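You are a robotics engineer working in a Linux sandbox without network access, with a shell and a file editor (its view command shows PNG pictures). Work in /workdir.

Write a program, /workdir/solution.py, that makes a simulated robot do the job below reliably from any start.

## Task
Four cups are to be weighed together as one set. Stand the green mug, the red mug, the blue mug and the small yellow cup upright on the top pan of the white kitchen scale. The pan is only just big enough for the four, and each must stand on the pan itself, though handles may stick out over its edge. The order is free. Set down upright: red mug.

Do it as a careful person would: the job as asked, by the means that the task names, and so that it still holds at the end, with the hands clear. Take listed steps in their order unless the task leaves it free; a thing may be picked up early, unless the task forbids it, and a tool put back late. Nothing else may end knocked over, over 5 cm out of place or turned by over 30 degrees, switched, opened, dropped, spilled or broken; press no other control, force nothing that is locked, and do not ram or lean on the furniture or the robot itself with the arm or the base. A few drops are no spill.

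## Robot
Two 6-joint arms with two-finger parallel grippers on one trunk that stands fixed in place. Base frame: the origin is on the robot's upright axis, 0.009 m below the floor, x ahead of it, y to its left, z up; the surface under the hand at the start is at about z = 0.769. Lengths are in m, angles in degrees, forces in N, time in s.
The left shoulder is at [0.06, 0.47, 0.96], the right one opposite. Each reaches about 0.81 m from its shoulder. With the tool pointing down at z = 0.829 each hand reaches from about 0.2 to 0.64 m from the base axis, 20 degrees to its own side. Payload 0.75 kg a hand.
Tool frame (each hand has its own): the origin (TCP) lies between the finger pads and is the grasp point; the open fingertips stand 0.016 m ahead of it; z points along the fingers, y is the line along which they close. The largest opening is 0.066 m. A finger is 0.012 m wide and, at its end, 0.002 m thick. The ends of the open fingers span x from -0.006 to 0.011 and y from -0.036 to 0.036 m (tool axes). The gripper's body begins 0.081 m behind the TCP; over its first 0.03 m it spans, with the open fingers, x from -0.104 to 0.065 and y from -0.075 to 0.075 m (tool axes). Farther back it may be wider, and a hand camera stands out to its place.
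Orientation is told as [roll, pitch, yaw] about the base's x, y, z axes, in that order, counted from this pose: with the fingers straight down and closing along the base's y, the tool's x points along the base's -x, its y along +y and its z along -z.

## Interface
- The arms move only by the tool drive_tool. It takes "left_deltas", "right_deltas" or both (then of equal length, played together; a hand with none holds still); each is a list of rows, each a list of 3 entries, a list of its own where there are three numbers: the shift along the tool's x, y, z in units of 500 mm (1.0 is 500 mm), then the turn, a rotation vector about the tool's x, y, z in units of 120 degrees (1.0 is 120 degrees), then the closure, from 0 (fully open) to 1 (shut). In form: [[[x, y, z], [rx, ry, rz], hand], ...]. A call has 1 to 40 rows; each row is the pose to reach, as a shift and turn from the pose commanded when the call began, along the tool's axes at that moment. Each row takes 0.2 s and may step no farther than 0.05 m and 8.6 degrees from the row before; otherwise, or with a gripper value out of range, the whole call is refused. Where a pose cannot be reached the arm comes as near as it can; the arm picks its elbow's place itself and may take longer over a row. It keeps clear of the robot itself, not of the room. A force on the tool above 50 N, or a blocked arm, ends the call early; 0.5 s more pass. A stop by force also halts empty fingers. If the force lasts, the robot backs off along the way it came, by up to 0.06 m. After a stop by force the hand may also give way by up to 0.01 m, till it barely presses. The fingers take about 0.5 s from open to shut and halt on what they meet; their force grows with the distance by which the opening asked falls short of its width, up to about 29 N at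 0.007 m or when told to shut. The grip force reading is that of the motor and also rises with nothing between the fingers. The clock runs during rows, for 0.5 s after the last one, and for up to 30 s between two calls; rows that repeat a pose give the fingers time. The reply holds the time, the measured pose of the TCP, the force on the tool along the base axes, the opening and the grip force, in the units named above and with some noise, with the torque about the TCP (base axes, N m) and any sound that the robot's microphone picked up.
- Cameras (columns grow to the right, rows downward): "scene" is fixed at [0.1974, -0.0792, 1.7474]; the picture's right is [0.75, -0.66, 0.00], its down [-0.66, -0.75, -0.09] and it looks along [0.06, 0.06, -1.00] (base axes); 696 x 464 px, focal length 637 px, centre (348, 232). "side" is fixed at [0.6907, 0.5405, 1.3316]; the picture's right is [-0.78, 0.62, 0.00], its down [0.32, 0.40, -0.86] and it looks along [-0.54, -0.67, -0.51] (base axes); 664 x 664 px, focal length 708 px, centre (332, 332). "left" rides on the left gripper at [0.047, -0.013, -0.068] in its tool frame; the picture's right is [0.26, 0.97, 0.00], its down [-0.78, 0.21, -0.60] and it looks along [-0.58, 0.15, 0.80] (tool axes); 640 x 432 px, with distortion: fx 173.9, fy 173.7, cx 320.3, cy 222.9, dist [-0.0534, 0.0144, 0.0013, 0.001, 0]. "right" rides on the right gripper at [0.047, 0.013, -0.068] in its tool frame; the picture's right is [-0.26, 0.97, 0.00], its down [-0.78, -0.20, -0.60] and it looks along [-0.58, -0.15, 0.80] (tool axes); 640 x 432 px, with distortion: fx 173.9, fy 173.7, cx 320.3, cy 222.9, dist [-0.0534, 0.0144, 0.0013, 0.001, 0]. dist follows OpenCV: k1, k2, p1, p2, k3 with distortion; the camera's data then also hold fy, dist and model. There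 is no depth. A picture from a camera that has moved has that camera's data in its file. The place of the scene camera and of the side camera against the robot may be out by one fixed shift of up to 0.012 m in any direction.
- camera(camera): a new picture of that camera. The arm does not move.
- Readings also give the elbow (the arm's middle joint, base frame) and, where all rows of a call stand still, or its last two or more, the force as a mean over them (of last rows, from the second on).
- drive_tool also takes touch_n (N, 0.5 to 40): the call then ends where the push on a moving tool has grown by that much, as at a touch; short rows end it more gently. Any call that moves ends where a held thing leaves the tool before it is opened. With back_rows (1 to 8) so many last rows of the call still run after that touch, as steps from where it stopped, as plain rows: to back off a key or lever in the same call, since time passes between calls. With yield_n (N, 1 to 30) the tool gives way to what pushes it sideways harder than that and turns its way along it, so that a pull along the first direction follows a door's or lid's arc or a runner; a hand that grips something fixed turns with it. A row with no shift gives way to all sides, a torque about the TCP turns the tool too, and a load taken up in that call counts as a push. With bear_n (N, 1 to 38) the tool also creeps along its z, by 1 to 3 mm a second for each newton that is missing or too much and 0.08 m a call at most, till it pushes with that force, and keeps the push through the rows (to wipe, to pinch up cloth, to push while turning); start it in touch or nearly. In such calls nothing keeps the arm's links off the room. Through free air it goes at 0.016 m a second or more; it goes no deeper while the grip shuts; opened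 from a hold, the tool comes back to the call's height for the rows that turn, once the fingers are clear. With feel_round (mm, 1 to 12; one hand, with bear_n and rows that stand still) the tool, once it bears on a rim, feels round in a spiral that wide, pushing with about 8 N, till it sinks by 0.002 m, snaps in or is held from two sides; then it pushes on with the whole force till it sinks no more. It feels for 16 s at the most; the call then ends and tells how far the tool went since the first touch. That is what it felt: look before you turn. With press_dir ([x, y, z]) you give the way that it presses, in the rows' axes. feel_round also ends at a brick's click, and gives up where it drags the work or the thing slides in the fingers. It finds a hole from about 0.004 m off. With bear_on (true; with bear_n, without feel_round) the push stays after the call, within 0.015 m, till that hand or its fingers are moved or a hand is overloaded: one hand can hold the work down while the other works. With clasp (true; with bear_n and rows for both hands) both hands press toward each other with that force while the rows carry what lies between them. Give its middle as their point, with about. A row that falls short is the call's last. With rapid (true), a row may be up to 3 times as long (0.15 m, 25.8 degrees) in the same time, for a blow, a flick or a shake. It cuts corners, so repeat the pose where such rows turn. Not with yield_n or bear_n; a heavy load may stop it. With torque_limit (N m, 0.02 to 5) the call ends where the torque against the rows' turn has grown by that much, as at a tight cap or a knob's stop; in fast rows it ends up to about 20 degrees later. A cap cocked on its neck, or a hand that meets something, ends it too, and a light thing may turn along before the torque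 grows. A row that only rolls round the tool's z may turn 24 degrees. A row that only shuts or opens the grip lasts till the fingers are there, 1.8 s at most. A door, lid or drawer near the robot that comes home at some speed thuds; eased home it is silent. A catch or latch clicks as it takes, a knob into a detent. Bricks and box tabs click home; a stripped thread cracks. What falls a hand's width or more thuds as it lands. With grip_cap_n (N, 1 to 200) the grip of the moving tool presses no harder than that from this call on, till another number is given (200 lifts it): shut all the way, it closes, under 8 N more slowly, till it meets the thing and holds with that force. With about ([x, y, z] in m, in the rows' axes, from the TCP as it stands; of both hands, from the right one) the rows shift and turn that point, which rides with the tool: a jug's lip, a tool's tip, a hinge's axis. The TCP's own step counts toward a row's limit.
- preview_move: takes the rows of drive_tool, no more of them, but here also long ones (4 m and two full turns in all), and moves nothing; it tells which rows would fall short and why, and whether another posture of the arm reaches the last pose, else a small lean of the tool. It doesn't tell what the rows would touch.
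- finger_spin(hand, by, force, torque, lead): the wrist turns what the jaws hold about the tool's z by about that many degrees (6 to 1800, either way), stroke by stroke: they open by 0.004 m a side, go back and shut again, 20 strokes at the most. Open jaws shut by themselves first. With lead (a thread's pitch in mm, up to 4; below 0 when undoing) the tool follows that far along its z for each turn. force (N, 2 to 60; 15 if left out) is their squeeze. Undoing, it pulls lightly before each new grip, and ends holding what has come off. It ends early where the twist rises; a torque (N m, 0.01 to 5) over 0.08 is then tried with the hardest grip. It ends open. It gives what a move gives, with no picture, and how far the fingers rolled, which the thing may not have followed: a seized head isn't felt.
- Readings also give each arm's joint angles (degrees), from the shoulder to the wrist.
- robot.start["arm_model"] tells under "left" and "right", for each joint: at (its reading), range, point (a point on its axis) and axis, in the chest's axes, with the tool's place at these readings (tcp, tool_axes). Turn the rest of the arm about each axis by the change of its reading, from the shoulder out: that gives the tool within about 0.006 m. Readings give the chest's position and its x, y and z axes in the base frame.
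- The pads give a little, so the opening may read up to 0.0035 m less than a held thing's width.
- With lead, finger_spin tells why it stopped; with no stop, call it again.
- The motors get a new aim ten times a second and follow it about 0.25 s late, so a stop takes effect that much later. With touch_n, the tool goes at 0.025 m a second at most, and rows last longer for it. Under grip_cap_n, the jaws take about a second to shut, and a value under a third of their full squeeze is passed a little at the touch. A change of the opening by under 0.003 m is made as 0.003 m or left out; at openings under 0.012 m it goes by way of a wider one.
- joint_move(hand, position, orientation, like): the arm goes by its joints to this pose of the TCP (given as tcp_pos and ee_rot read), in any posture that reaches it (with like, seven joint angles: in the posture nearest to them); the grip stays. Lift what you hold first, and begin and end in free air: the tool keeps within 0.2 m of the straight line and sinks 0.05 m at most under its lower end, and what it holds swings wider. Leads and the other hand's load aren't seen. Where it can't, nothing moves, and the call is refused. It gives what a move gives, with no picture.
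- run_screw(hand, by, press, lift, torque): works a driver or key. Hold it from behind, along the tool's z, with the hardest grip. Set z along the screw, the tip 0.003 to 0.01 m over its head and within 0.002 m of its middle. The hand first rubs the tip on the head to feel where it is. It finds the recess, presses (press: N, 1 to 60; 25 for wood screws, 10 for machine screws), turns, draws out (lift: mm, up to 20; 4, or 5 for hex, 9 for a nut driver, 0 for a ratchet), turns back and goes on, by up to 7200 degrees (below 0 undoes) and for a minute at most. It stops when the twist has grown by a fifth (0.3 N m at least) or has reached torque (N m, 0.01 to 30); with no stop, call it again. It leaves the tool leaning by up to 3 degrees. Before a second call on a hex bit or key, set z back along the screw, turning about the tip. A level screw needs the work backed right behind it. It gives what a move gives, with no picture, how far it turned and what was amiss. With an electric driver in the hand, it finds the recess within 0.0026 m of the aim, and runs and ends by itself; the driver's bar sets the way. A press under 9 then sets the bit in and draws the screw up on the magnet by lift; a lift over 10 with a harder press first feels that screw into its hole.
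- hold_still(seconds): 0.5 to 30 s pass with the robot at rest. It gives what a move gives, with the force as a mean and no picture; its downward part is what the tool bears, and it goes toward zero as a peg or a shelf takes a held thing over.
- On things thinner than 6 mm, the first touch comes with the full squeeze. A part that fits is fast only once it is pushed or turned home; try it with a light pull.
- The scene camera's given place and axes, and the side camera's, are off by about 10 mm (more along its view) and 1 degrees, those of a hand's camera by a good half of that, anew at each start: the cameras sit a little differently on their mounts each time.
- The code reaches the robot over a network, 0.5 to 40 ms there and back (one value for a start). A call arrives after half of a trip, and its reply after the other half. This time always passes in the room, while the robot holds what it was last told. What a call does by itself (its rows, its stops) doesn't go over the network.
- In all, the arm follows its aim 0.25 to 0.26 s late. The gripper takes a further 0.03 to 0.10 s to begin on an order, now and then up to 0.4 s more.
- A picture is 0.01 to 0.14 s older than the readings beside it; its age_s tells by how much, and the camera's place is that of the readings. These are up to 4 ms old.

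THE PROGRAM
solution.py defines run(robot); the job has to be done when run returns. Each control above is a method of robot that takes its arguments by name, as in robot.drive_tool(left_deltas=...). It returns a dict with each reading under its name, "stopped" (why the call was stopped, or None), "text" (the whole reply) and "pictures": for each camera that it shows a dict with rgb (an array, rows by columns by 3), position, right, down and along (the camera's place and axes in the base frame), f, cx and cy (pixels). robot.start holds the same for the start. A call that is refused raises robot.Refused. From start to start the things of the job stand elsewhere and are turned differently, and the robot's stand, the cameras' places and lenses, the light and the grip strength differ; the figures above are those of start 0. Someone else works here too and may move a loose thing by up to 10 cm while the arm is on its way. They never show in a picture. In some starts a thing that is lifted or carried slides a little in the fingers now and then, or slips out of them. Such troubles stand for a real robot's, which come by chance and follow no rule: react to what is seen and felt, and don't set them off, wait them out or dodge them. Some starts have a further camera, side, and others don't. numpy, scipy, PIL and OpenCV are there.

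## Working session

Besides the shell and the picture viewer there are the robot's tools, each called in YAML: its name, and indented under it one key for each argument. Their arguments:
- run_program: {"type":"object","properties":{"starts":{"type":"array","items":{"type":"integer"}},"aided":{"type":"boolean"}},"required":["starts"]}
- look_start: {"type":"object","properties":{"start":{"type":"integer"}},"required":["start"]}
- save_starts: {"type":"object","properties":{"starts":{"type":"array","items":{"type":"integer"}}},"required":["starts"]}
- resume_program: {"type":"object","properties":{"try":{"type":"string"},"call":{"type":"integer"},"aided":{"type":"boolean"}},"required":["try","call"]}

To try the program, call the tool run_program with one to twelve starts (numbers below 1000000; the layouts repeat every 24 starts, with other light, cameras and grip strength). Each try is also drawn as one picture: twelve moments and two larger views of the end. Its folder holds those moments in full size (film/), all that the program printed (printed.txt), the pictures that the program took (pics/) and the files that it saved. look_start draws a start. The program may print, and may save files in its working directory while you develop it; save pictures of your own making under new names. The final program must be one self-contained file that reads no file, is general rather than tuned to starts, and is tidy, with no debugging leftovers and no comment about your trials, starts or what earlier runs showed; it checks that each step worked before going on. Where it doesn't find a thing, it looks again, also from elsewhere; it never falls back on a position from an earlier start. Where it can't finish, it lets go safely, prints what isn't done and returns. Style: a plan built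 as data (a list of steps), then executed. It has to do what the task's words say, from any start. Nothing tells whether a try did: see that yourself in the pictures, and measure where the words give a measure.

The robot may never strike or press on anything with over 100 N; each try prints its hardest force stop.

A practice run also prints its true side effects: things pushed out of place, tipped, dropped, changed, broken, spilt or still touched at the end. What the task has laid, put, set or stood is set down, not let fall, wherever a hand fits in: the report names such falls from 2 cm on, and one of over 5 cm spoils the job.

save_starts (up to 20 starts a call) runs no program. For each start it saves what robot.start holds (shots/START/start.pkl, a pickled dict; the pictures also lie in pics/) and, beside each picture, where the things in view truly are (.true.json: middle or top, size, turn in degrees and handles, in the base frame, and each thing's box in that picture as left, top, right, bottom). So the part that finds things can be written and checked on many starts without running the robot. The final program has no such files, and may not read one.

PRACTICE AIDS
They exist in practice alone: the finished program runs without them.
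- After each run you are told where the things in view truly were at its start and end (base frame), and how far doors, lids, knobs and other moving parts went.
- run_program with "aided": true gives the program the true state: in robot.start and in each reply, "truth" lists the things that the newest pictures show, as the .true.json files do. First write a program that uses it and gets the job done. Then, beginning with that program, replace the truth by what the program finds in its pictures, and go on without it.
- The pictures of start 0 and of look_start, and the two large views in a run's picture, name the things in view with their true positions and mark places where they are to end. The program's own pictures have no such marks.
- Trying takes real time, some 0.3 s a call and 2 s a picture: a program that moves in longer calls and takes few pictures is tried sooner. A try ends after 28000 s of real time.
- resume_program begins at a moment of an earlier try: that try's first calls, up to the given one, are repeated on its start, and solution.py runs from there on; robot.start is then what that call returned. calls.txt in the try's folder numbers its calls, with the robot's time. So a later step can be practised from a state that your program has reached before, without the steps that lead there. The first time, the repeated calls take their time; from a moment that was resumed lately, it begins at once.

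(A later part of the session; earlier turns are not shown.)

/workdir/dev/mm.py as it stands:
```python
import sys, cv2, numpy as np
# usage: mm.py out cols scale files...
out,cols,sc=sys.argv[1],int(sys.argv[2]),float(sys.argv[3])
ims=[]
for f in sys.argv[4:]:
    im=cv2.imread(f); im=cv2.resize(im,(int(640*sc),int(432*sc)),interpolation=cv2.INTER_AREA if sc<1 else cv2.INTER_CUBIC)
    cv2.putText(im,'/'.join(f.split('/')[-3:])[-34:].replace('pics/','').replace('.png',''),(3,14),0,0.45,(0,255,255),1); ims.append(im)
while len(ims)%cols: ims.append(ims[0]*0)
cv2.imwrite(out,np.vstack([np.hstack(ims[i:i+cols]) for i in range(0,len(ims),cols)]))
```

run_program:
  starts: [27,32,33,34,36,37,38,39,41,42,43,46]
  aided: true

```text
start 27: the program ran to its end; ended at 233 s after 120 calls; force stops 0; side effects: none; picture: runs/013_start27/film.png
truly, at the start (base frame, m): weighing cup middle [0.266, 0.03, 0.779], turned -84.0 degrees; kitchen scale pan top [0.426, -0.004, 0.775], turned 6.0 degrees; rinsing mug middle [0.292, -0.134, 0.801], turned -83.0 degrees; mug middle [0.3, -0.276, 0.801], turned -84.0 degrees; mug middle [0.247, 0.197, 0.801], turned 96.0 degrees; kitchen scale middle [0.428, -0.022, 0.766], turned 6.0 degrees; kitchen scale tare button middle [0.492, -0.101, 0.776], slid to -0.0 (shut 0.0, open 0.002); cutting mat middle [0.561, 0.003, 0.755], turned -84.0 degrees; plastic lump middle [0.584, 0.025, 0.762]; white bowl middle [0.615, 0.135, 0.787], turned -84.0 degrees; green bowl middle [0.615, -0.121, 0.787], turned -84.0 degrees; ceramic tile middle [0.62, -0.392, 0.757], turned -79.0 degrees; ball-ended modelling tool middle [0.682, -0.234, 0.761], turned 24.0 degrees; plastic roller middle [0.718, 0.187, 0.77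], turned -93.0 degrees
truly, at the end (base frame, m): weighing cup middle [0.38, 0.033, 0.8], turned -61.0 degrees; kitchen scale pan top [0.426, -0.004, 0.775], turned 6.0 degrees; rinsing mug middle [0.378, -0.062, 0.822], turned -128.0 degrees; mug middle [0.486, -0.052, 0.822], turned -44.0 degrees; mug middle [0.474, 0.056, 0.822], turned 49.0 degrees; probe thermometer middle [0.572, -0.629, 0.762], turned -84.0 degrees
truly, parts that move: kitchen scale tare button slides from 0 (shut) to 2 (open) mm: -0 at the start, -0 to -0 on the way, -0 at the end; thermometer button slides from 0 (shut) to 2 (open) mm: -0 at the start, -0 to -0 on the way, -0 at the end
All four cups stand on the pan.

start 32: the program ran to its end; ended at 239 s after 123 calls; force stops 0; side effects: none; picture: runs/013_start32/film.png
truly, at the start (base frame, m): weighing cup middle [0.29, 0.135, 0.794], turned 1.0 degrees; kitchen scale pan top [0.458, 0.032, 0.789], turned 1.0 degrees; rinsing mug middle [0.304, -0.076, 0.816], turned -89.0 degrees; mug middle [0.306, -0.226, 0.816], turned -89.0 degrees; mug middle [0.3, 0.25, 0.816], turned 91.0 degrees; kitchen scale tare button middle [0.514, -0.071, 0.791], slid to -0.0 (shut 0.0, open 0.002); kitchen scale middle [0.458, 0.014, 0.78], turned 1.0 degrees; green bowl middle [0.635, -0.104, 0.802], turned -89.0 degrees; cutting mat middle [0.593, 0.026, 0.77], turned -89.0 degrees; plastic lump middle [0.618, 0.045, 0.777]; ball-ended modelling tool middle [0.691, -0.223, 0.776], turned 19.0 degrees
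truly, at the end (base frame, m): weighing cup middle [0.416, 0.073, 0.815], turned -16.0 degrees; kitchen scale pan top [0.458, 0.032, 0.789], turned 1.0 degrees; rinsing mug middle [0.405, -0.022, 0.837], turned -134.0 degrees; mug middle [0.512, -0.021, 0.837], turned -50.0 degrees; mug middle [0.513, 0.087, 0.837], turned 45.0 degrees; thermometer button middle [0.54, -0.519, 0.785], slid to -0.0 (shut 0.0, open 0.002); probe thermometer middle [0.542, -0.605, 0.776], turned -89.0 degrees; heat gun switch middle [0.617, -0.634, 0.831], slid to 0.0 (shut 0.0, open 0.01); heat gun middle [0.617, -0.646, 0.798], turned 91.0 degrees
truly, parts that move: kitchen scale tare button slides from 0 (shut) to 2 (open) mm: -0 at the start, -0 to -0 on the way, -0 at the end; heat gun switch slides from 0 (shut) to 10 (open) mm: 0 at the start, 0 to 0 on the way, 0 at the end; thermometer button slides from 0 (shut) to 2 (open) mm: -0 at the start, -0 to -0 on the way, -0 at the end
All four cups stand on the pan.

start 33: the program ran to its end; ended at 747 s after 402 calls; force stops 0; side effects: none; picture: runs/013_start33/film.png
truly, at the start (base frame, m): weighing cup middle [0.334, -0.113, 0.785], turned -85.0 degrees; kitchen scale pan top [0.493, -0.151, 0.781], turned 5.0 degrees; rinsing mug middle [0.347, -0.289, 0.807], turned -83.0 degrees; mug middle [0.362, -0.42, 0.807], turned -85.0 degrees; mug middle [0.319, 0.054, 0.807], turned 95.0 degrees; kitchen scale middle [0.495, -0.169, 0.772], turned 5.0 degrees; cutting mat middle [0.628, -0.146, 0.761], turned -85.0 degrees; kitchen scale tare button middle [0.557, -0.249, 0.782], slid to -0.0 (shut 0.0, open 0.002); white bowl middle [0.686, -0.015, 0.793], turned -85.0 degrees; plastic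 lump middle [0.652, -0.125, 0.768]; ceramic tile middle [0.68, -0.543, 0.763], turned -80.0 degrees; green bowl middle [0.68, -0.272, 0.793], turned -85.0 degrees; probe thermometer middle [0.626, -0.779, 0.768], turned -85.0 degrees; checked tea towel middle [0.642, 0.28, 0.771], its own corners [[0.521, 0.353, 0.763], [0.519, 0.343, 0.769], [0.514, 0.336, 0.775], [0.531, 0.357, 0.778]], 26% lying open
truly, at the end (base frame, m): weighing cup middle [0.334, -0.113, 0.785], turned -85.0 degrees; kitchen scale pan top [0.493, -0.15, 0.781], turned 5.0 degrees; rinsing mug middle [0.347, -0.289, 0.807], turned -83.0 degrees; mug middle [0.567, -0.201, 0.828], turned -30.0 degrees; mug middle [0.546, -0.102, 0.828], turned 44.0 degrees
truly, parts that move: kitchen scale tare button slides from 0 (shut) to 2 (open) mm: -0 at the start, -0 to -0 on the way, -0 at the end; thermometer button slides from 0 (shut) to 2 (open) mm: -0 at the start, -0 to -0 on the way, -0 at the end
Planning anew: the green cup does not stand in its corner
Planning anew: the place for the red cup is not free
Planning anew: the place for the red cup is not free
Planning anew: the place for the red cup is not free
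Planning anew: the place for the red cup is not free
Planning anew: the place for the red cup is not free
Planning anew: the place for the red cup is not free
Planning anew: the place for the red cup is not free
Planning anew: the place for the red cup is not free
Planning anew: the place for the red cup is not free
Planning anew: the place for the red cup is not free
Planning anew: the place for the red cup is not free
Planning anew: the place for the red cup is not free
Planning anew: the place for the red cup is not free
Not done. Not seen standing on the pan: blue, green, red, yellow

start 34: the program ran to its end; ended at 231 s after 129 calls; force stops 0; side effects: none; picture: runs/013_start34/film.png
truly, at the start (base frame, m): weighing cup middle [0.33, 0.081, 0.794], turned 5.0 degrees; kitchen scale pan top [0.517, 0.031, 0.79], turned 5.0 degrees; rinsing mug middle [0.372, -0.088, 0.816], turned -85.0 degrees; mug middle [0.379, -0.213, 0.816], turned -174.0 degrees; mug middle [0.343, 0.236, 0.816], turned 95.0 degrees; kitchen scale middle [0.519, 0.013, 0.781], turned 5.0 degrees; kitchen scale tare button middle [0.581, -0.068, 0.791], slid to -0.0 (shut 0.0, open 0.002); cutting mat middle [0.652, 0.035, 0.77], turned -85.0 degrees; green bowl middle [0.704, -0.091, 0.802], turned -85.0 degrees; plastic lump middle [0.676, 0.056, 0.777]
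truly, at the end (base frame, m): weighing cup middle [0.473, 0.068, 0.815], turned 11.0 degrees; kitchen scale pan top [0.517, 0.031, 0.79], turned 5.0 degrees; rinsing mug middle [0.576, -0.02, 0.837], turned -50.0 degrees; mug middle [0.468, -0.029, 0.837], turned -130.0 degrees; mug middle [0.563, 0.094, 0.837], turned 64.0 degrees
truly, parts that move: kitchen scale tare button slides from 0 (shut) to 2 (open) mm: -0 at the start, -0 to -0 on the way, -0 at the end; thermometer button slides from 0 (shut) to 2 (open) mm: -0 at the start, -0 to -0 on the way, -0 at the end
All four cups stand on the pan.

start 36: the program ran to its end; ended at 300 s after 159 calls; force stops 0; side effects: none; picture: runs/013_start36/film.png
truly, at the start (base frame, m): weighing cup middle [0.297, 0.11, 0.791], turned 176.0 degrees; kitchen scale pan top [0.451, 0.017, 0.787], turned -3.0 degrees; rinsing mug middle [0.29, -0.08, 0.813], turned -93.0 degrees; mug middle [0.282, -0.23, 0.813], turned -93.0 degrees; mug middle [0.303, 0.246, 0.813], turned -3.0 degrees; kitchen scale middle [0.45, -0.001, 0.778], turned -3.0 degrees; kitchen scale tare button middle [0.5, -0.09, 0.788], slid to -0.0 (shut 0.0, open 0.002); cutting mat middle [0.585, 0.002, 0.767], turned -93.0 degrees; plastic lump middle [0.612, 0.02, 0.774]; white bowl middle [0.661, 0.123, 0.799], turned -93.0 degrees; green bowl middle [0.618, -0.13, 0.799], turned -93.0 degrees
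truly, at the end (base frame, m): weighing cup middle [0.411, 0.059, 0.812], turned 156.0 degrees; kitchen scale pan top [0.451, 0.017, 0.787], turned -3.0 degrees; rinsing mug middle [0.398, -0.031, 0.834], turned -139.0 degrees; mug middle [0.498, -0.042, 0.834], turned -63.0 degrees; mug middle [0.507, 0.068, 0.834], turned 43.0 degrees; probe thermometer middle [0.491, -0.624, 0.774], turned -93.0 degrees; heat gun switch middle [0.565, -0.658, 0.828], slid to 0.0 (shut 0.0, open 0.01); heat gun middle [0.564, -0.67, 0.795], turned 87.0 degrees
truly, parts that move: kitchen scale tare button slides from 0 (shut) to 2 (open) mm: -0 at the start, -0 to -0 on the way, -0 at the end; thermometer button slides from 0 (shut) to 2 (open) mm: -0 at the start, -0 to -0 on the way, -0 at the end; heat gun switch slides from 0 (shut) to 10 (open) mm: 0 at the start, 0 to 0 on the way, 0 at the end
Planning anew: the blue cup cannot be made out in the hand
All four cups stand on the pan.

start 37: the program ran to its end; ended at 293 s after 165 calls; force stops 0; side effects: none; picture: runs/013_start37/film.png
truly, at the start (base frame, m): weighing cup middle [0.365, 0.069, 0.792], turned 173.0 degrees; kitchen scale pan top [0.5, 0.012, 0.788], turned -5.0 degrees; rinsing mug middle [0.336, -0.079, 0.814], turned -95.0 degrees; mug middle [0.322, -0.229, 0.814], turned -95.0 degrees; mug middle [0.366, 0.245, 0.814], turned 85.0 degrees; kitchen scale tare button middle [0.546, -0.097, 0.789], slid to -0.0 (shut 0.0, open 0.002); kitchen scale middle [0.499, -0.006, 0.779], turned -5.0 degrees; green bowl middle [0.662, -0.142, 0.8], turned -95.0 degrees; cutting mat middle [0.634, -0.009, 0.768], turned -95.0 degrees; ceramic tile middle [0.612, -0.408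, 0.77], turned -90.0 degrees; ball-ended modelling tool middle [0.705, -0.266, 0.774], turned 13.0 degrees; plastic lump middle [0.661, 0.008, 0.775]
truly, at the end (base frame, m): weighing cup middle [0.547, 0.048, 0.813], turned -176.0 degrees; kitchen scale pan top [0.5, 0.012, 0.788], turned -5.0 degrees; rinsing mug middle [0.442, -0.035, 0.835], turned -140.0 degrees; mug middle [0.546, -0.047, 0.835], turned -59.0 degrees; mug middle [0.457, 0.073, 0.835], turned 114.0 degrees; thermometer button middle [0.524, -0.545, 0.783], slid to -0.0 (shut 0.0, open 0.002); probe thermometer middle [0.516, -0.63, 0.775], turned -95.0 degrees; heat gun switch middle [0.588, -0.667, 0.829], slid to 0.0 (shut 0.0, open 0.01); heat gun middle [0.587, -0.679, 0.796], turned 85.0 degrees
truly, parts that move: kitchen scale tare button slides from 0 (shut) to 2 (open) mm: -0 at the start, -0 to -0 on the way, -0 at the end; thermometer button slides from 0 (shut) to 2 (open) mm: -0 at the start, -0 to -0 on the way, -0 at the end; heat gun switch slides from 0 (shut) to 10 (open) mm: 0 at the start, 0 to 0 on the way, 0 at the end
Planning anew: the red cup has been moved
Planning anew: the red cup has slid in the fingers
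All four cups stand on the pan.

start 38: the program ran to its end; ended at 259 s after 130 calls; force stops 0; side effects: none; picture: runs/013_start38/film.png
truly, at the start (base frame, m): weighing cup middle [0.289, 0.02, 0.786], turned -179.0 degrees; kitchen scale pan top [0.433, -0.049, 0.782], turned 0.0 degrees; rinsing mug middle [0.278, -0.156, 0.808], turned -90.0 degrees; mug middle [0.279, -0.306, 0.808], turned -90.0 degrees; mug middle [0.278, 0.17, 0.808], turned 90.0 degrees; kitchen scale middle [0.433, -0.067, 0.773], turned 0.0 degrees; kitchen scale tare button middle [0.488, -0.153, 0.783], slid to -0.0 (shut 0.0, open 0.002); cutting mat middle [0.568, -0.057, 0.762], turned -90.0 degrees; plastic lump middle [0.594, -0.038, 0.769]; white bowl middle [0.637, 0.068, 0.794], turned -90.0 degrees; green bowl middle [0.609, -0.187, 0.794], turned -90.0 degrees; ball-ended modelling tool middle [0.663, -0.307, 0.768], turned 18.0 degrees; ceramic tile middle [0.584, -0.457, 0.764], turned -85.0 degrees; plastic roller middle [0.745, 0.108, 0.777], turned -99.0 degrees
truly, at the end (base frame, m): weighing cup middle [0.391, -0.009, 0.807], turned -179.0 degrees; kitchen scale pan top [0.433, -0.049, 0.782], turned 0.0 degrees; rinsing mug middle [0.379, -0.102, 0.829], turned -135.0 degrees; mug middle [0.49, -0.102, 0.829], turned -44.0 degrees; mug middle [0.487, 0.004, 0.829], turned 45.0 degrees; thermometer button middle [0.51, -0.601, 0.777], slid to -0.0 (shut 0.0, open 0.002); probe thermometer middle [0.51, -0.687, 0.769], turned -90.0 degrees; heat gun middle [0.585, -0.729, 0.79], turned 90.0 degrees
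truly, parts that move: kitchen scale tare button slides from 0 (shut) to 2 (open) mm: -0 at the start, -0 to -0 on the way, -0 at the end; thermometer button slides from 0 (shut) to 2 (open) mm: -0 at the start, -0 to -0 on the way, -0 at the end; heat gun switch slides from 0 (shut) to 10 (open) mm: 0 at the start, 0 to 0 on the way, 0 at the end
Planning anew: the left hand does not see the green cup
All four cups stand on the pan.

start 39: the program ran to its end; ended at 233 s after 125 calls; force stops 0; side effects: none; picture: runs/013_start39/film.png
truly, at the start (base frame, m): weighing cup middle [0.355, 0.105, 0.792], turned -94.0 degrees; kitchen scale pan top [0.507, 0.043, 0.788], turned -4.0 degrees; rinsing mug middle [0.345, -0.052, 0.814], turned -94.0 degrees; mug middle [0.334, -0.202, 0.814], turned -94.0 degrees; mug middle [0.361, 0.239, 0.814], turned -3.0 degrees; kitchen scale tare button middle [0.554, -0.065, 0.789], slid to -0.0 (shut 0.0, open 0.002); kitchen scale middle [0.505, 0.025, 0.779], turned -4.0 degrees; green bowl middle [0.672, -0.107, 0.8], turned -94.0 degrees; cutting mat middle [0.641, 0.026, 0.768], turned -94.0 degrees
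truly, at the end (base frame, m): weighing cup middle [0.467, 0.087, 0.813], turned -69.0 degrees; kitchen scale pan top [0.507, 0.043, 0.788], turned -4.0 degrees; rinsing mug middle [0.56, -0.013, 0.835], turned -45.0 degrees; mug middle [0.45, -0.009, 0.835], turned -137.0 degrees; mug middle [0.567, 0.093, 0.835], turned 40.0 degrees; probe thermometer middle [0.538, -0.599, 0.775], turned -94.0 degrees; heat gun middle [0.61, -0.646, 0.796], turned 86.0 degrees
truly, parts that move: kitchen scale tare button slides from 0 (shut) to 2 (open) mm: -0 at the start, -0 to -0 on the way, -0 at the end; thermometer button slides from 0 (shut) to 2 (open) mm: -0 at the start, -0 to -0 on the way, -0 at the end
All four cups stand on the pan.

start 41: the program ran to its end; ended at 316 s after 162 calls; force stops 0; side effects: none; picture: runs/013_start41/film.png
truly, at the start (base frame, m): weighing cup middle [0.303, -0.054, 0.785], turned -175.0 degrees; kitchen scale pan top [0.461, -0.07, 0.781], turned 3.0 degrees; rinsing mug middle [0.313, -0.185, 0.807], turned -87.0 degrees; mug middle [0.321, -0.334, 0.807], turned -87.0 degrees; mug middle [0.294, 0.141, 0.807], turned 93.0 degrees; kitchen scale middle [0.462, -0.088, 0.772], turned 3.0 degrees; kitchen scale tare button middle [0.522, -0.171, 0.782], slid to -0.0 (shut 0.0, open 0.002); cutting mat middle [0.597, -0.07, 0.761], turned -87.0 degrees; plastic lump middle [0.621, -0.05, 0.768]; white bowl middle [0.659, 0.059, 0.793], turned -87.0 degrees; green bowl middle [0.644, -0.198, 0.793], turned -87.0 degrees; ceramic tile middle [0.634, -0.469, 0.763], turned -82.0 degrees; ball-ended modelling tool middle [0.705, -0.314, 0.767], turned 21.0 degrees; thermometer button middle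 [0.568, -0.617, 0.776], slid to -0.0 (shut 0.0, open 0.002)
truly, at the end (base frame, m): weighing cup middle [0.416, -0.033, 0.806], turned -172.0 degrees; kitchen scale pan top [0.461, -0.07, 0.781], turned 3.0 degrees; rinsing mug middle [0.411, -0.125, 0.828], turned -135.0 degrees; mug middle [0.519, -0.12, 0.828], turned -40.0 degrees; mug middle [0.512, -0.013, 0.828], turned 48.0 degrees; thermometer button middle [0.568, -0.617, 0.776], slid to -0.0 (shut 0.0, open 0.002); probe thermometer middle [0.573, -0.702, 0.768], turned -87.0 degrees
truly, parts that move: kitchen scale tare button slides from 0 (shut) to 2 (open) mm: -0 at the start, -0 to -0 on the way, -0 at the end; thermometer button slides from 0 (shut) to 2 (open) mm: -0 at the start, -0 to -0 on the way, -0 at the end
Planning anew: the right hand does not see the red cup
Planning anew: the green cup has slid in the fingers
All four cups stand on the pan.

start 42: the program ran to its end; ended at 225 s after 119 calls; force stops 0; side effects: none; picture: runs/013_start42/film.png
truly, at the start (base frame, m): weighing cup middle [0.303, 0.055, 0.782], turned -91.0 degrees; kitchen scale pan top [0.457, -0.001, 0.778], turned -1.0 degrees; rinsing mug middle [0.299, -0.103, 0.804], turned -91.0 degrees; mug middle [0.295, -0.253, 0.804], turned -91.0 degrees; mug middle [0.308, 0.167, 0.804], turned -91.0 degrees; kitchen scale tare button middle [0.509, -0.106, 0.779], slid to -0.0 (shut 0.0, open 0.002); kitchen scale middle [0.456, -0.019, 0.769], turned -1.0 degrees; green bowl middle [0.628, -0.143, 0.79], turned -91.0 degrees; cutting mat middle [0.591, -0.012, 0.758], turned -91.0 degrees; ceramic tile middle [0.596, -0.412, 0.76], turned -86.0 degrees; ball-ended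 modelling tool middle [0.679, -0.265, 0.764], turned 17.0 degrees; plastic lump middle [0.617, 0.006, 0.765]; white bowl middle [0.664, 0.111, 0.79], turned -91.0 degrees; wooden modelling stick middle [0.748, -0.146, 0.764], turned -67.0 degrees
truly, at the end (base frame, m): weighing cup middle [0.417, 0.043, 0.803], turned -108.0 degrees; kitchen scale pan top [0.457, -0.001, 0.778], turned -1.0 degrees; rinsing mug middle [0.4, -0.052, 0.825], turned -138.0 degrees; mug middle [0.508, -0.06, 0.825], turned -62.0 degrees; mug middle [0.517, 0.049, 0.825], turned 30.0 degrees; probe thermometer middle [0.515, -0.64, 0.765], turned -91.0 degrees; heat gun middle [0.589, -0.684, 0.786], turned 89.0 degrees
truly, parts that move: kitchen scale tare button slides from 0 (shut) to 2 (open) mm: -0 at the start, -0 to -0 on the way, -0 at the end; heat gun switch slides from 0 (shut) to 10 (open) mm: 0 at the start, 0 to 0 on the way, 0 at the end; thermometer button slides from 0 (shut) to 2 (open) mm: -0 at the start, -0 to -0 on the way, -0 at the end
All four cups stand on the pan.

start 43: the program ran to its end; ended at 223 s after 119 calls; force stops 0; side effects: none; picture: runs/013_start43/film.png
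truly, at the start (base frame, m): weighing cup middle [0.505, -0.507, 0.787], turned 133.0 degrees; kitchen scale pan top [0.547, -0.692, 0.783], turned -47.0 degrees; rinsing mug middle [0.364, -0.65, 0.809], turned -137.0 degrees; mug middle [0.254, -0.751, 0.809], turned -137.0 degrees; mug middle [0.603, -0.429, 0.809], turned 43.0 degrees
truly, at the end (base frame, m): weighing cup middle [0.551, -0.634, 0.808], turned 101.0 degrees; kitchen scale pan top [0.547, -0.692, 0.783], turned -47.0 degrees; rinsing mug middle [0.47, -0.688, 0.83], turned 173.0 degrees; mug middle [0.544, -0.768, 0.83], turned -93.0 degrees; mug middle [0.624, -0.694, 0.83], turned -1.0 degrees
truly, parts that move: kitchen scale tare button slides from 0 (shut) to 2 (open) mm: -0 at the start, -0 to -0 on the way, -0 at the end; thermometer button slides from 0 (shut) to 2 (open) mm: -0 at the start, -0 to -0 on the way, -0 at the end
All four cups stand on the pan.

start 46: the program ran to its end; ended at 253 s after 135 calls; force stops 0; side effects: none; picture: runs/013_start46/film.png
truly, at the start (base frame, m): weighing cup middle [0.511, -0.516, 0.789], turned -141.0 degrees; kitchen scale pan top [0.567, -0.67, 0.785], turned -51.0 degrees; rinsing mug middle [0.371, -0.603, 0.811], turned -141.0 degrees; mug middle [0.27, -0.708, 0.811], turned -141.0 degrees; mug middle [0.635, -0.415, 0.811], turned 127.0 degrees; kitchen scale middle [0.553, -0.681, 0.776], turned -51.0 degrees
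truly, at the end (base frame, m): weighing cup middle [0.627, -0.677, 0.81], turned 179.0 degrees; kitchen scale pan top [0.567, -0.67, 0.785], turned -51.0 degrees; rinsing mug middle [0.491, -0.66, 0.832], turned 169.0 degrees; mug middle [0.56, -0.746, 0.832], turned -95.0 degrees; mug middle [0.578, -0.594, 0.832], turned 82.0 degrees
truly, parts that move: kitchen scale tare button slides from 0 (shut) to 2 (open) mm: -0 at the start, -0 to -0 on the way, -0 at the end
Planning anew: the green cup has been moved
All four cups stand on the pan.
```

```bash
cd /workdir && export OMP_NUM_THREADS=1; python dev/sm.py 'runs/013*' | cut -c1-110; grep -v '^  mv' runs/013_start33/trace.txt | sed -e 's/dT=\[[^]]*\]//' | cut -c1-190 | sed -n '18,88p'; grep -v '^  mv' runs/013_start36/trace.txt | grep -B9 -A3 TROUBLE | cut -c1-200
```

```text
013_start27 57 looks (-42,42,0|0)w (-41,-40,0|0)r (43,-40,0|0)m (41,42,0|0)m op [4.9, 4.4, 5.2, 3.0] cost ['0.
013_start32 59 looks (-41,42,0|0)w (-41,-40,0|0)r (42,-40,0|0)m (43,42,0|0)m op [4.2, 5.8, 4.6, 5.6] cost ['0.
013_start33 201 looks (-155,51,-21|0)w (-158,-108,-21|0)r (55,-47,0|0)m (43,32,0|0)m op [5.3, 4.3, 5.3, 5.3, 4
013_start34 62 looks (-41,41,0|0)w (44,-41,0|0)r (-41,-43,0|0)m (42,43,0|0)m op [8.0, 5.3, 5.3, 3.8] cost ['1.
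013_start36 81 looks (-42,40,0|0)w (-37,-38,0|0)r (41,-41,0|0)m (41,41,0|0)m op [4.1, 4.1, 4.1, 5.4, 5.4] cost
013_start37 79 looks (44,40,0|0)w (-41,-39,0|0)r (40,-40,0|0)m (-39,41,0|0)m op [4.2, 5.8, 6.7, 5.4, 5.8] cost
013_start38 61 looks (-42,40,0|0)w (-41,-40,0|0)r (44,-40,0|0)m (41,40,0|0)m op [5.5, 4.8, 5.0, 4.2] cost ['0.
013_start39 60 looks (-43,41,0|0)w (43,-40,0|0)r (-41,-43,0|0)m (43,42,0|0)m op [3.9, 6.0, 4.4, 5.3] cost ['0.
013_start41 77 looks (-43,39,0|0)w (-39,-40,0|0)r (42,-41,0|0)m (41,42,0|0)m op [4.6, 3.8, 5.0, 4.2, 3.8] cost
013_start42 57 looks (-41,43,0|0)w (-43,-40,0|0)r (43,-42,0|0)m (44,42,0|0)m op [5.6, 4.0, 3.4, 5.4] cost ['0.
013_start43 57 looks (-40,42,0|0)w (-42,-42,0|0)r (41,-41,0|0)m (41,42,0|0)m op [4.1, 5.2, 5.5, 3.2] cost ['0.
013_start46 63 looks (43,42,0|0)w (-42,-41,0|0)r (42,-41,0|0)m (-40,43,0|0)m op [3.7, 4.7, 5.0, 4.1] cost ['0.
  v11 r [m111:0.7 r66:0.9 s49:1.0] miss=  held=[ 0.4  1.1  0.6  2.4 -0.5  3.5] tilt=0.4 sc=[ 42.2 -41.6  18.8] true=[ 42. -41.  18.] 0
set_down red 1 right 0.0
  v12 r [m99:0.8 r66:0.9 s46:1.0] miss=  held=[ 0.4  1.   0.8  2.4 -0.5  3.5] tilt=0.1 sc=[ 40.6 -41.9   5.4] true=[ 41.  -40.9   4. ] 1
  v13 r [m87:0.8 r66:0.9 s43:1.0] miss=  held=[ 0.4  1.   0.8  2.4 -0.5  3.5] tilt=0.5 sc=[ 42.4 -41.1   0.3] true=[ 42. -41.   0.] 0
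release red 1 right 0.0
  v14 r [g41:1.0 m106:0.7 r112:0.7 s51:1.0 y63:0.9] miss= 
  v15 r [b6:1.0 g64:1.0 m253:0.7 r102:0.9 s116:1.0 y110:1.0] miss= 
check red 1 right 0.0
survey
  v16 s [b159:0.9 g160:1.0 m282:1.0 r162:1.0 s218:1.0 y110:1.0] miss=
approach green 0 right 0.0
  v17 r [b77:1.0 g97:1.0 m71:0.8 r82:0.9 s98:1.0 y84:1.0] miss= 
  v18 r [b40:1.0 g91:0.9 m48:0.7 r80:0.9 s94:1.0 y65:1.0] miss= 
grip green 0 right 0.0
  v19 r [b15:1.0 g78:0.7 m37:0.5 r80:0.7 s43:1.0 y39:1.0] miss= 
  v20 r [b16:1.0 g46:0.5 y42:1.0] miss=  held=[-0.  -0.6 -0.1 -0.5  0.6 -1.5] tilt=0.6 sc=[-157.8  201.9  -21. ] true=[-156.2  201.5  -22. ] 1
  v21 r [b16:1.0 g46:0.5 y42:1.0] miss=  held=[-0.1 -0.8 -0.4 -0.4  0.4 -1.5] tilt=0.5 sc=[-157.7  201.5  -20.6] true=[-156.2  201.5  -22. ] 1
lift green 0 right 0.0
  v22 r [b44:1.0 g60:0.3 y69:1.0] miss=  held=[ 3.1  1.2  2.7 -5.3  7.5 -1.5] tilt=9.0 sc=[-169.4  213.3   26. ] true=[-156.   202.4   23. ] 4
carry green 0 right 0.0
  v23 s [b159:1.0 g150:0.1 m278:0.9 r162:1.0 s218:1.0 y110:1.0] miss= held=[ 3.1  1.2  2.7 -5.3  7.5 -1.5] tilt=9.0 sc=[-170.3  213.2   25.8] true=[-156.   202.4   23. ] 4
  v24 r [b63:1.0 g61:0.4 m15:1.0 s20:1.0 y110:1.0] miss=  held=[ 4.1  1.5  4.6 -5.7  8.4 -0.2] tilt=1.5 sc=[-85.9 146.6  26.4] true=[-79.9 137.4  22. ] 8
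  v25 r [b63:1.0 g61:0.4 m15:1.0 s20:1.0 y110:1.0] miss=  held=[ 4.2  1.4  4.7 -5.8  8.7 -0.2] tilt=1.7 sc=[-86.1 146.8  26.3] true=[-79.9 137.4  22. ] 8
  v26 r [b114:1.0 g64:0.5 s62:1.0 y38:0.9] miss=  held=[ 3.8  1.3  5.5 -6.7  8.2  0.6] tilt=1.3 sc=[16.2 62.7 27.6] true=[17.2 53.9 22. ] 9
  v27 r [b125:1.0 g64:0.5 m2:1.0 s63:1.0 y5:1.0] miss=  held=[ 3.7  1.5  6.  -7.1  8.   0.7] tilt=0.4 sc=[38.9 44.9 18.1] true=[40.6 37.  11. ] 9
  v28 r [b126:1.0 g65:0.5 m3:1.0 s64:1.0] miss=  held=[ 3.7  1.5  6.1 -7.   7.9  0.8] tilt=0.4 sc=[40.9 42.8 18.7] true=[42.4 34.9 12. ] 9
set_down green 0 right 0.0
  v29 r [b123:1.0 g64:0.5 m3:1.0 r5:1.0 s61:1.0] miss=  held=[ 3.7  1.5  6.2 -7.1  8.   0.8] tilt=0.4 sc=[41.7 42.7 10.2] true=[43.4 34.8  4. ] 9
  v30 r [b113:1.0 g65:0.4 r1:1.0 s58:1.0] miss=  held=[ 3.6  1.5  5.7 -7.3  7.6  0.9] tilt=0.6 sc=[42.7 42.4  0.5] true=[43.4 34.8 -6. ] 9
release green 0 right 0.0
  v31 r [b103:1.0 g106:1.0 m4:0.0 r46:0.5 s59:1.0] miss= 
  v32 r [b144:1.0 g89:1.0 m126:0.6 r75:0.5 s80:1.0] miss= 
check green 0 right 0.0
survey
  v33 s [b159:1.0 g138:1.0 m286:1.0 r132:1.0 s188:1.0 y110:1.0] miss=
TROUBLE the green cup does not stand in its corner
put_aside
clear_hands
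survey
  v34 s [b159:1.0 g143:1.0 m281:1.0 r136:1.0 s188:1.0 y110:1.0] miss=
approach red 1 right 0.0
  v35 r [b23:1.0 g20:0.9 m230:0.6 r96:0.9 s107:1.0 y110:1.0] miss= 
  v36 r [b1:1.0 g15:1.0 m192:0.6 r97:0.9 s98:1.0 y110:0.9] miss= 
grip red 1 right 0.0
  v37 r [m99:0.6 r115:0.8 s58:1.0 y83:1.0] miss= 
  v38 r [m96:0.6 r68:0.9 s47:1.0] miss=  held=[0.3 0.2 0.2 2.3 0.1 2.6] tilt=1.7 sc=[ 45.3 -47.6   0.9] true=[ 45.5 -48.2  -1. ] 1
lift red 1 right 0.0
  v39 r [m95:0.6 r68:0.9 s60:1.0] miss=  held=[0.3 0.3 0.2 2.2 0.1 2.7] tilt=0.4 sc=[ 46.3 -49.3  26.4] true=[ 46.5 -48.3  26. ] 1
carry red 1 right 0.0
  v40 s [b159:1.0 g156:1.0 m290:0.8 r148:0.7 s188:1.0 y110:1.0] miss= held=[0.3 0.3 0.2 2.1 0.1 2.7] tilt=0.5 sc=[ 46.3 -49.4  26.4] true=[ 46.5 -48.3  26. ] 1
TROUBLE the place for the red cup is not free
put_aside
  v41 r [m107:0.6 r68:0.9 s60:1.0] miss=  held=[0.3 0.3 0.1 2.1 0.1 2.7] tilt=0.4 sc=[ 46.3 -49.4  26.5] true=[ 46.5 -48.3  26. ] 1
  v42 r [m100:0.7 r68:0.9 s49:1.0] miss=  held=[ 0.3  0.3  0.2  2.3 -0.   2.7] tilt=0.4 sc=[ 47.  -51.5   3.6] true=[ 47.5 -50.2   3. ] 1
  v43 r [m111:0.6 r68:0.9 s48:1.0] miss=  held=[0.3 0.3 0.2 2.3 0.  2.7] tilt=0.5 sc=[ 48.2 -51.1   0.4] true=[ 48.5 -50.3   0. ] 1
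release red 1 right 0.0
  v44 r [m115:0.7 r112:0.7 s55:1.0 y83:1.0] miss= 
  v45 r [b20:1.0 g18:1.0 m207:0.6 r99:1.0 s111:1.0 y110:1.0] miss= 
clear_hands
survey
  v46 s [b159:1.0 g162:1.0 m283:1.0 r154:1.0 s187:1.0 y110:1.0] miss=
approach red 1 right 0.0
  v47 r [b27:1.0 g18:0.9 m226:0.6 r100:0.9 s114:1.0 y95:1.0] miss= 
  v48 r [b4:1.0 g10:0.9 m185:0.5 r96:0.9 s101:1.0 y97:0.9] miss= 
grip red 1 right 0.0
  v49 r [m96:0.6 r115:0.9 s59:1.0 y87:1.0] miss= 
  v50 r [m90:0.7 r69:0.8 s47:1.0] miss=  held=[0.2 0.7 0.5 2.1 0.3 1.6] tilt=1.6 sc=[ 49.5 -50.7   0.5] true=[ 48.9 -51.9  -1. ] 1
lift red 1 right 0.0
  v51 r [b4:1.0 m97:0.6 r69:0.9 s63:1.0] miss=  held=[0.2 1.  0.3 2.1 0.3 1.7] tilt=0.5 sc=[ 50.4 -53.6  26.9] true=[ 50.8 -53.   26. ] 1
carry red 1 right 0.0
  v52 s [b159:1.0 g162:1.0 m280:0.8 r159:0.8 s187:1.0 y110:1.0] miss= held=[0.2 1.  0.3 2.1 0.3 1.7] tilt=0.5 sc=[ 50.4 -53.6  26.9] true=[ 50.8 -53.   26. ] 1
  v48 r [b102:1.0 m251:0.8 r45:0.9 s145:1.0 y83:1.0] miss= dT=[-1.6 -3.  -2.3]
  v49 r [b96:0.9 m229:0.8 r26:0.9 s137:1.0 y81:1.0] miss= dT=[ 0.4 -0.3  0.1]
grip blue 3 right 0.1
  v50 r [b86:0.9 g11:0.9 m111:0.8 s91:1.0 y56:1.0] miss= dT=[ 0.9  0.2 -0.2]
  v51 r [b34:0.6 m107:0.7 r16:1.0 s89:1.0] miss= dT=[0.  0.1 0.2] held=[ 0.1 -1.1  0.4 -1.8  1.  -2.5] tilt=1.5 sc=[-156.   -90.7  -20.5] true=[-155.3  -88.3  -23. ] 2
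  v52 r [b34:0.4 m107:0.7 r16:1.0 s89:1.0] miss= dT=[ 0.  -0.   0.1] held=[ 0.1 -1.3  0.5 -2.   1.1 -2.4] tilt=1.7 sc=[-156.1  -90.8  -20.3] true=[-155.   -88.2  -23. ] 2
lift blue 3 right 0.1
  v53 r [b34:0.6 m148:0.7 r38:0.9 s95:1.0] miss= dT=[-0.7  0.4 -0.7] held=[ 0.2 -1.2  0.5 -2.   1.4 -2.5] tilt=0.6 sc=[-156.7  -91.7   26.2] true=[-156.2  -89.3   24. ] 2
  v54 r [b34:0.5 m154:0.7 r38:0.9 s95:1.0] miss= dT=[ 0.   0.1 -0. ] held=[ 0.3 -1.3  0.7 -2.1  1.6 -2.6] tilt=0.9 sc=[-157.   -92.    26.2] true=[-156.2  -89.3   24. ] 2
TROUBLE the blue cup cannot be made out in the hand
put_aside
  v55 r [b34:0.5 m151:0.7 r38:0.9 s95:1.0] miss= dT=[ 0.  0. -0.] held=[ 0.3 -1.2  0.8 -2.2  1.7 -2.6] tilt=0.9 sc=[-157.1  -92.1   26.2] true=[-156.2  -89.3   24. ] 2
  v56 r [b33:0.5 m150:0.7 r38:0.9 s95:1.0] miss= dT=[ 0. -0.  0.] held=[-0.4 -1.6  0.2 -2.8  0.2 -2. ] tilt=1.2 sc=[-157.1  -89.5   27.3] true=[-156.2  -89.3   24. ] 2
```

```bash
cd /workdir && export OMP_NUM_THREADS=1; python dev/mm.py /tmp/m.png 3 0.8 runs/013_start33/v0{19,20,22,26}.jpg runs/013_start36/v0{50,53}.jpg
```

```text
(no output)
```

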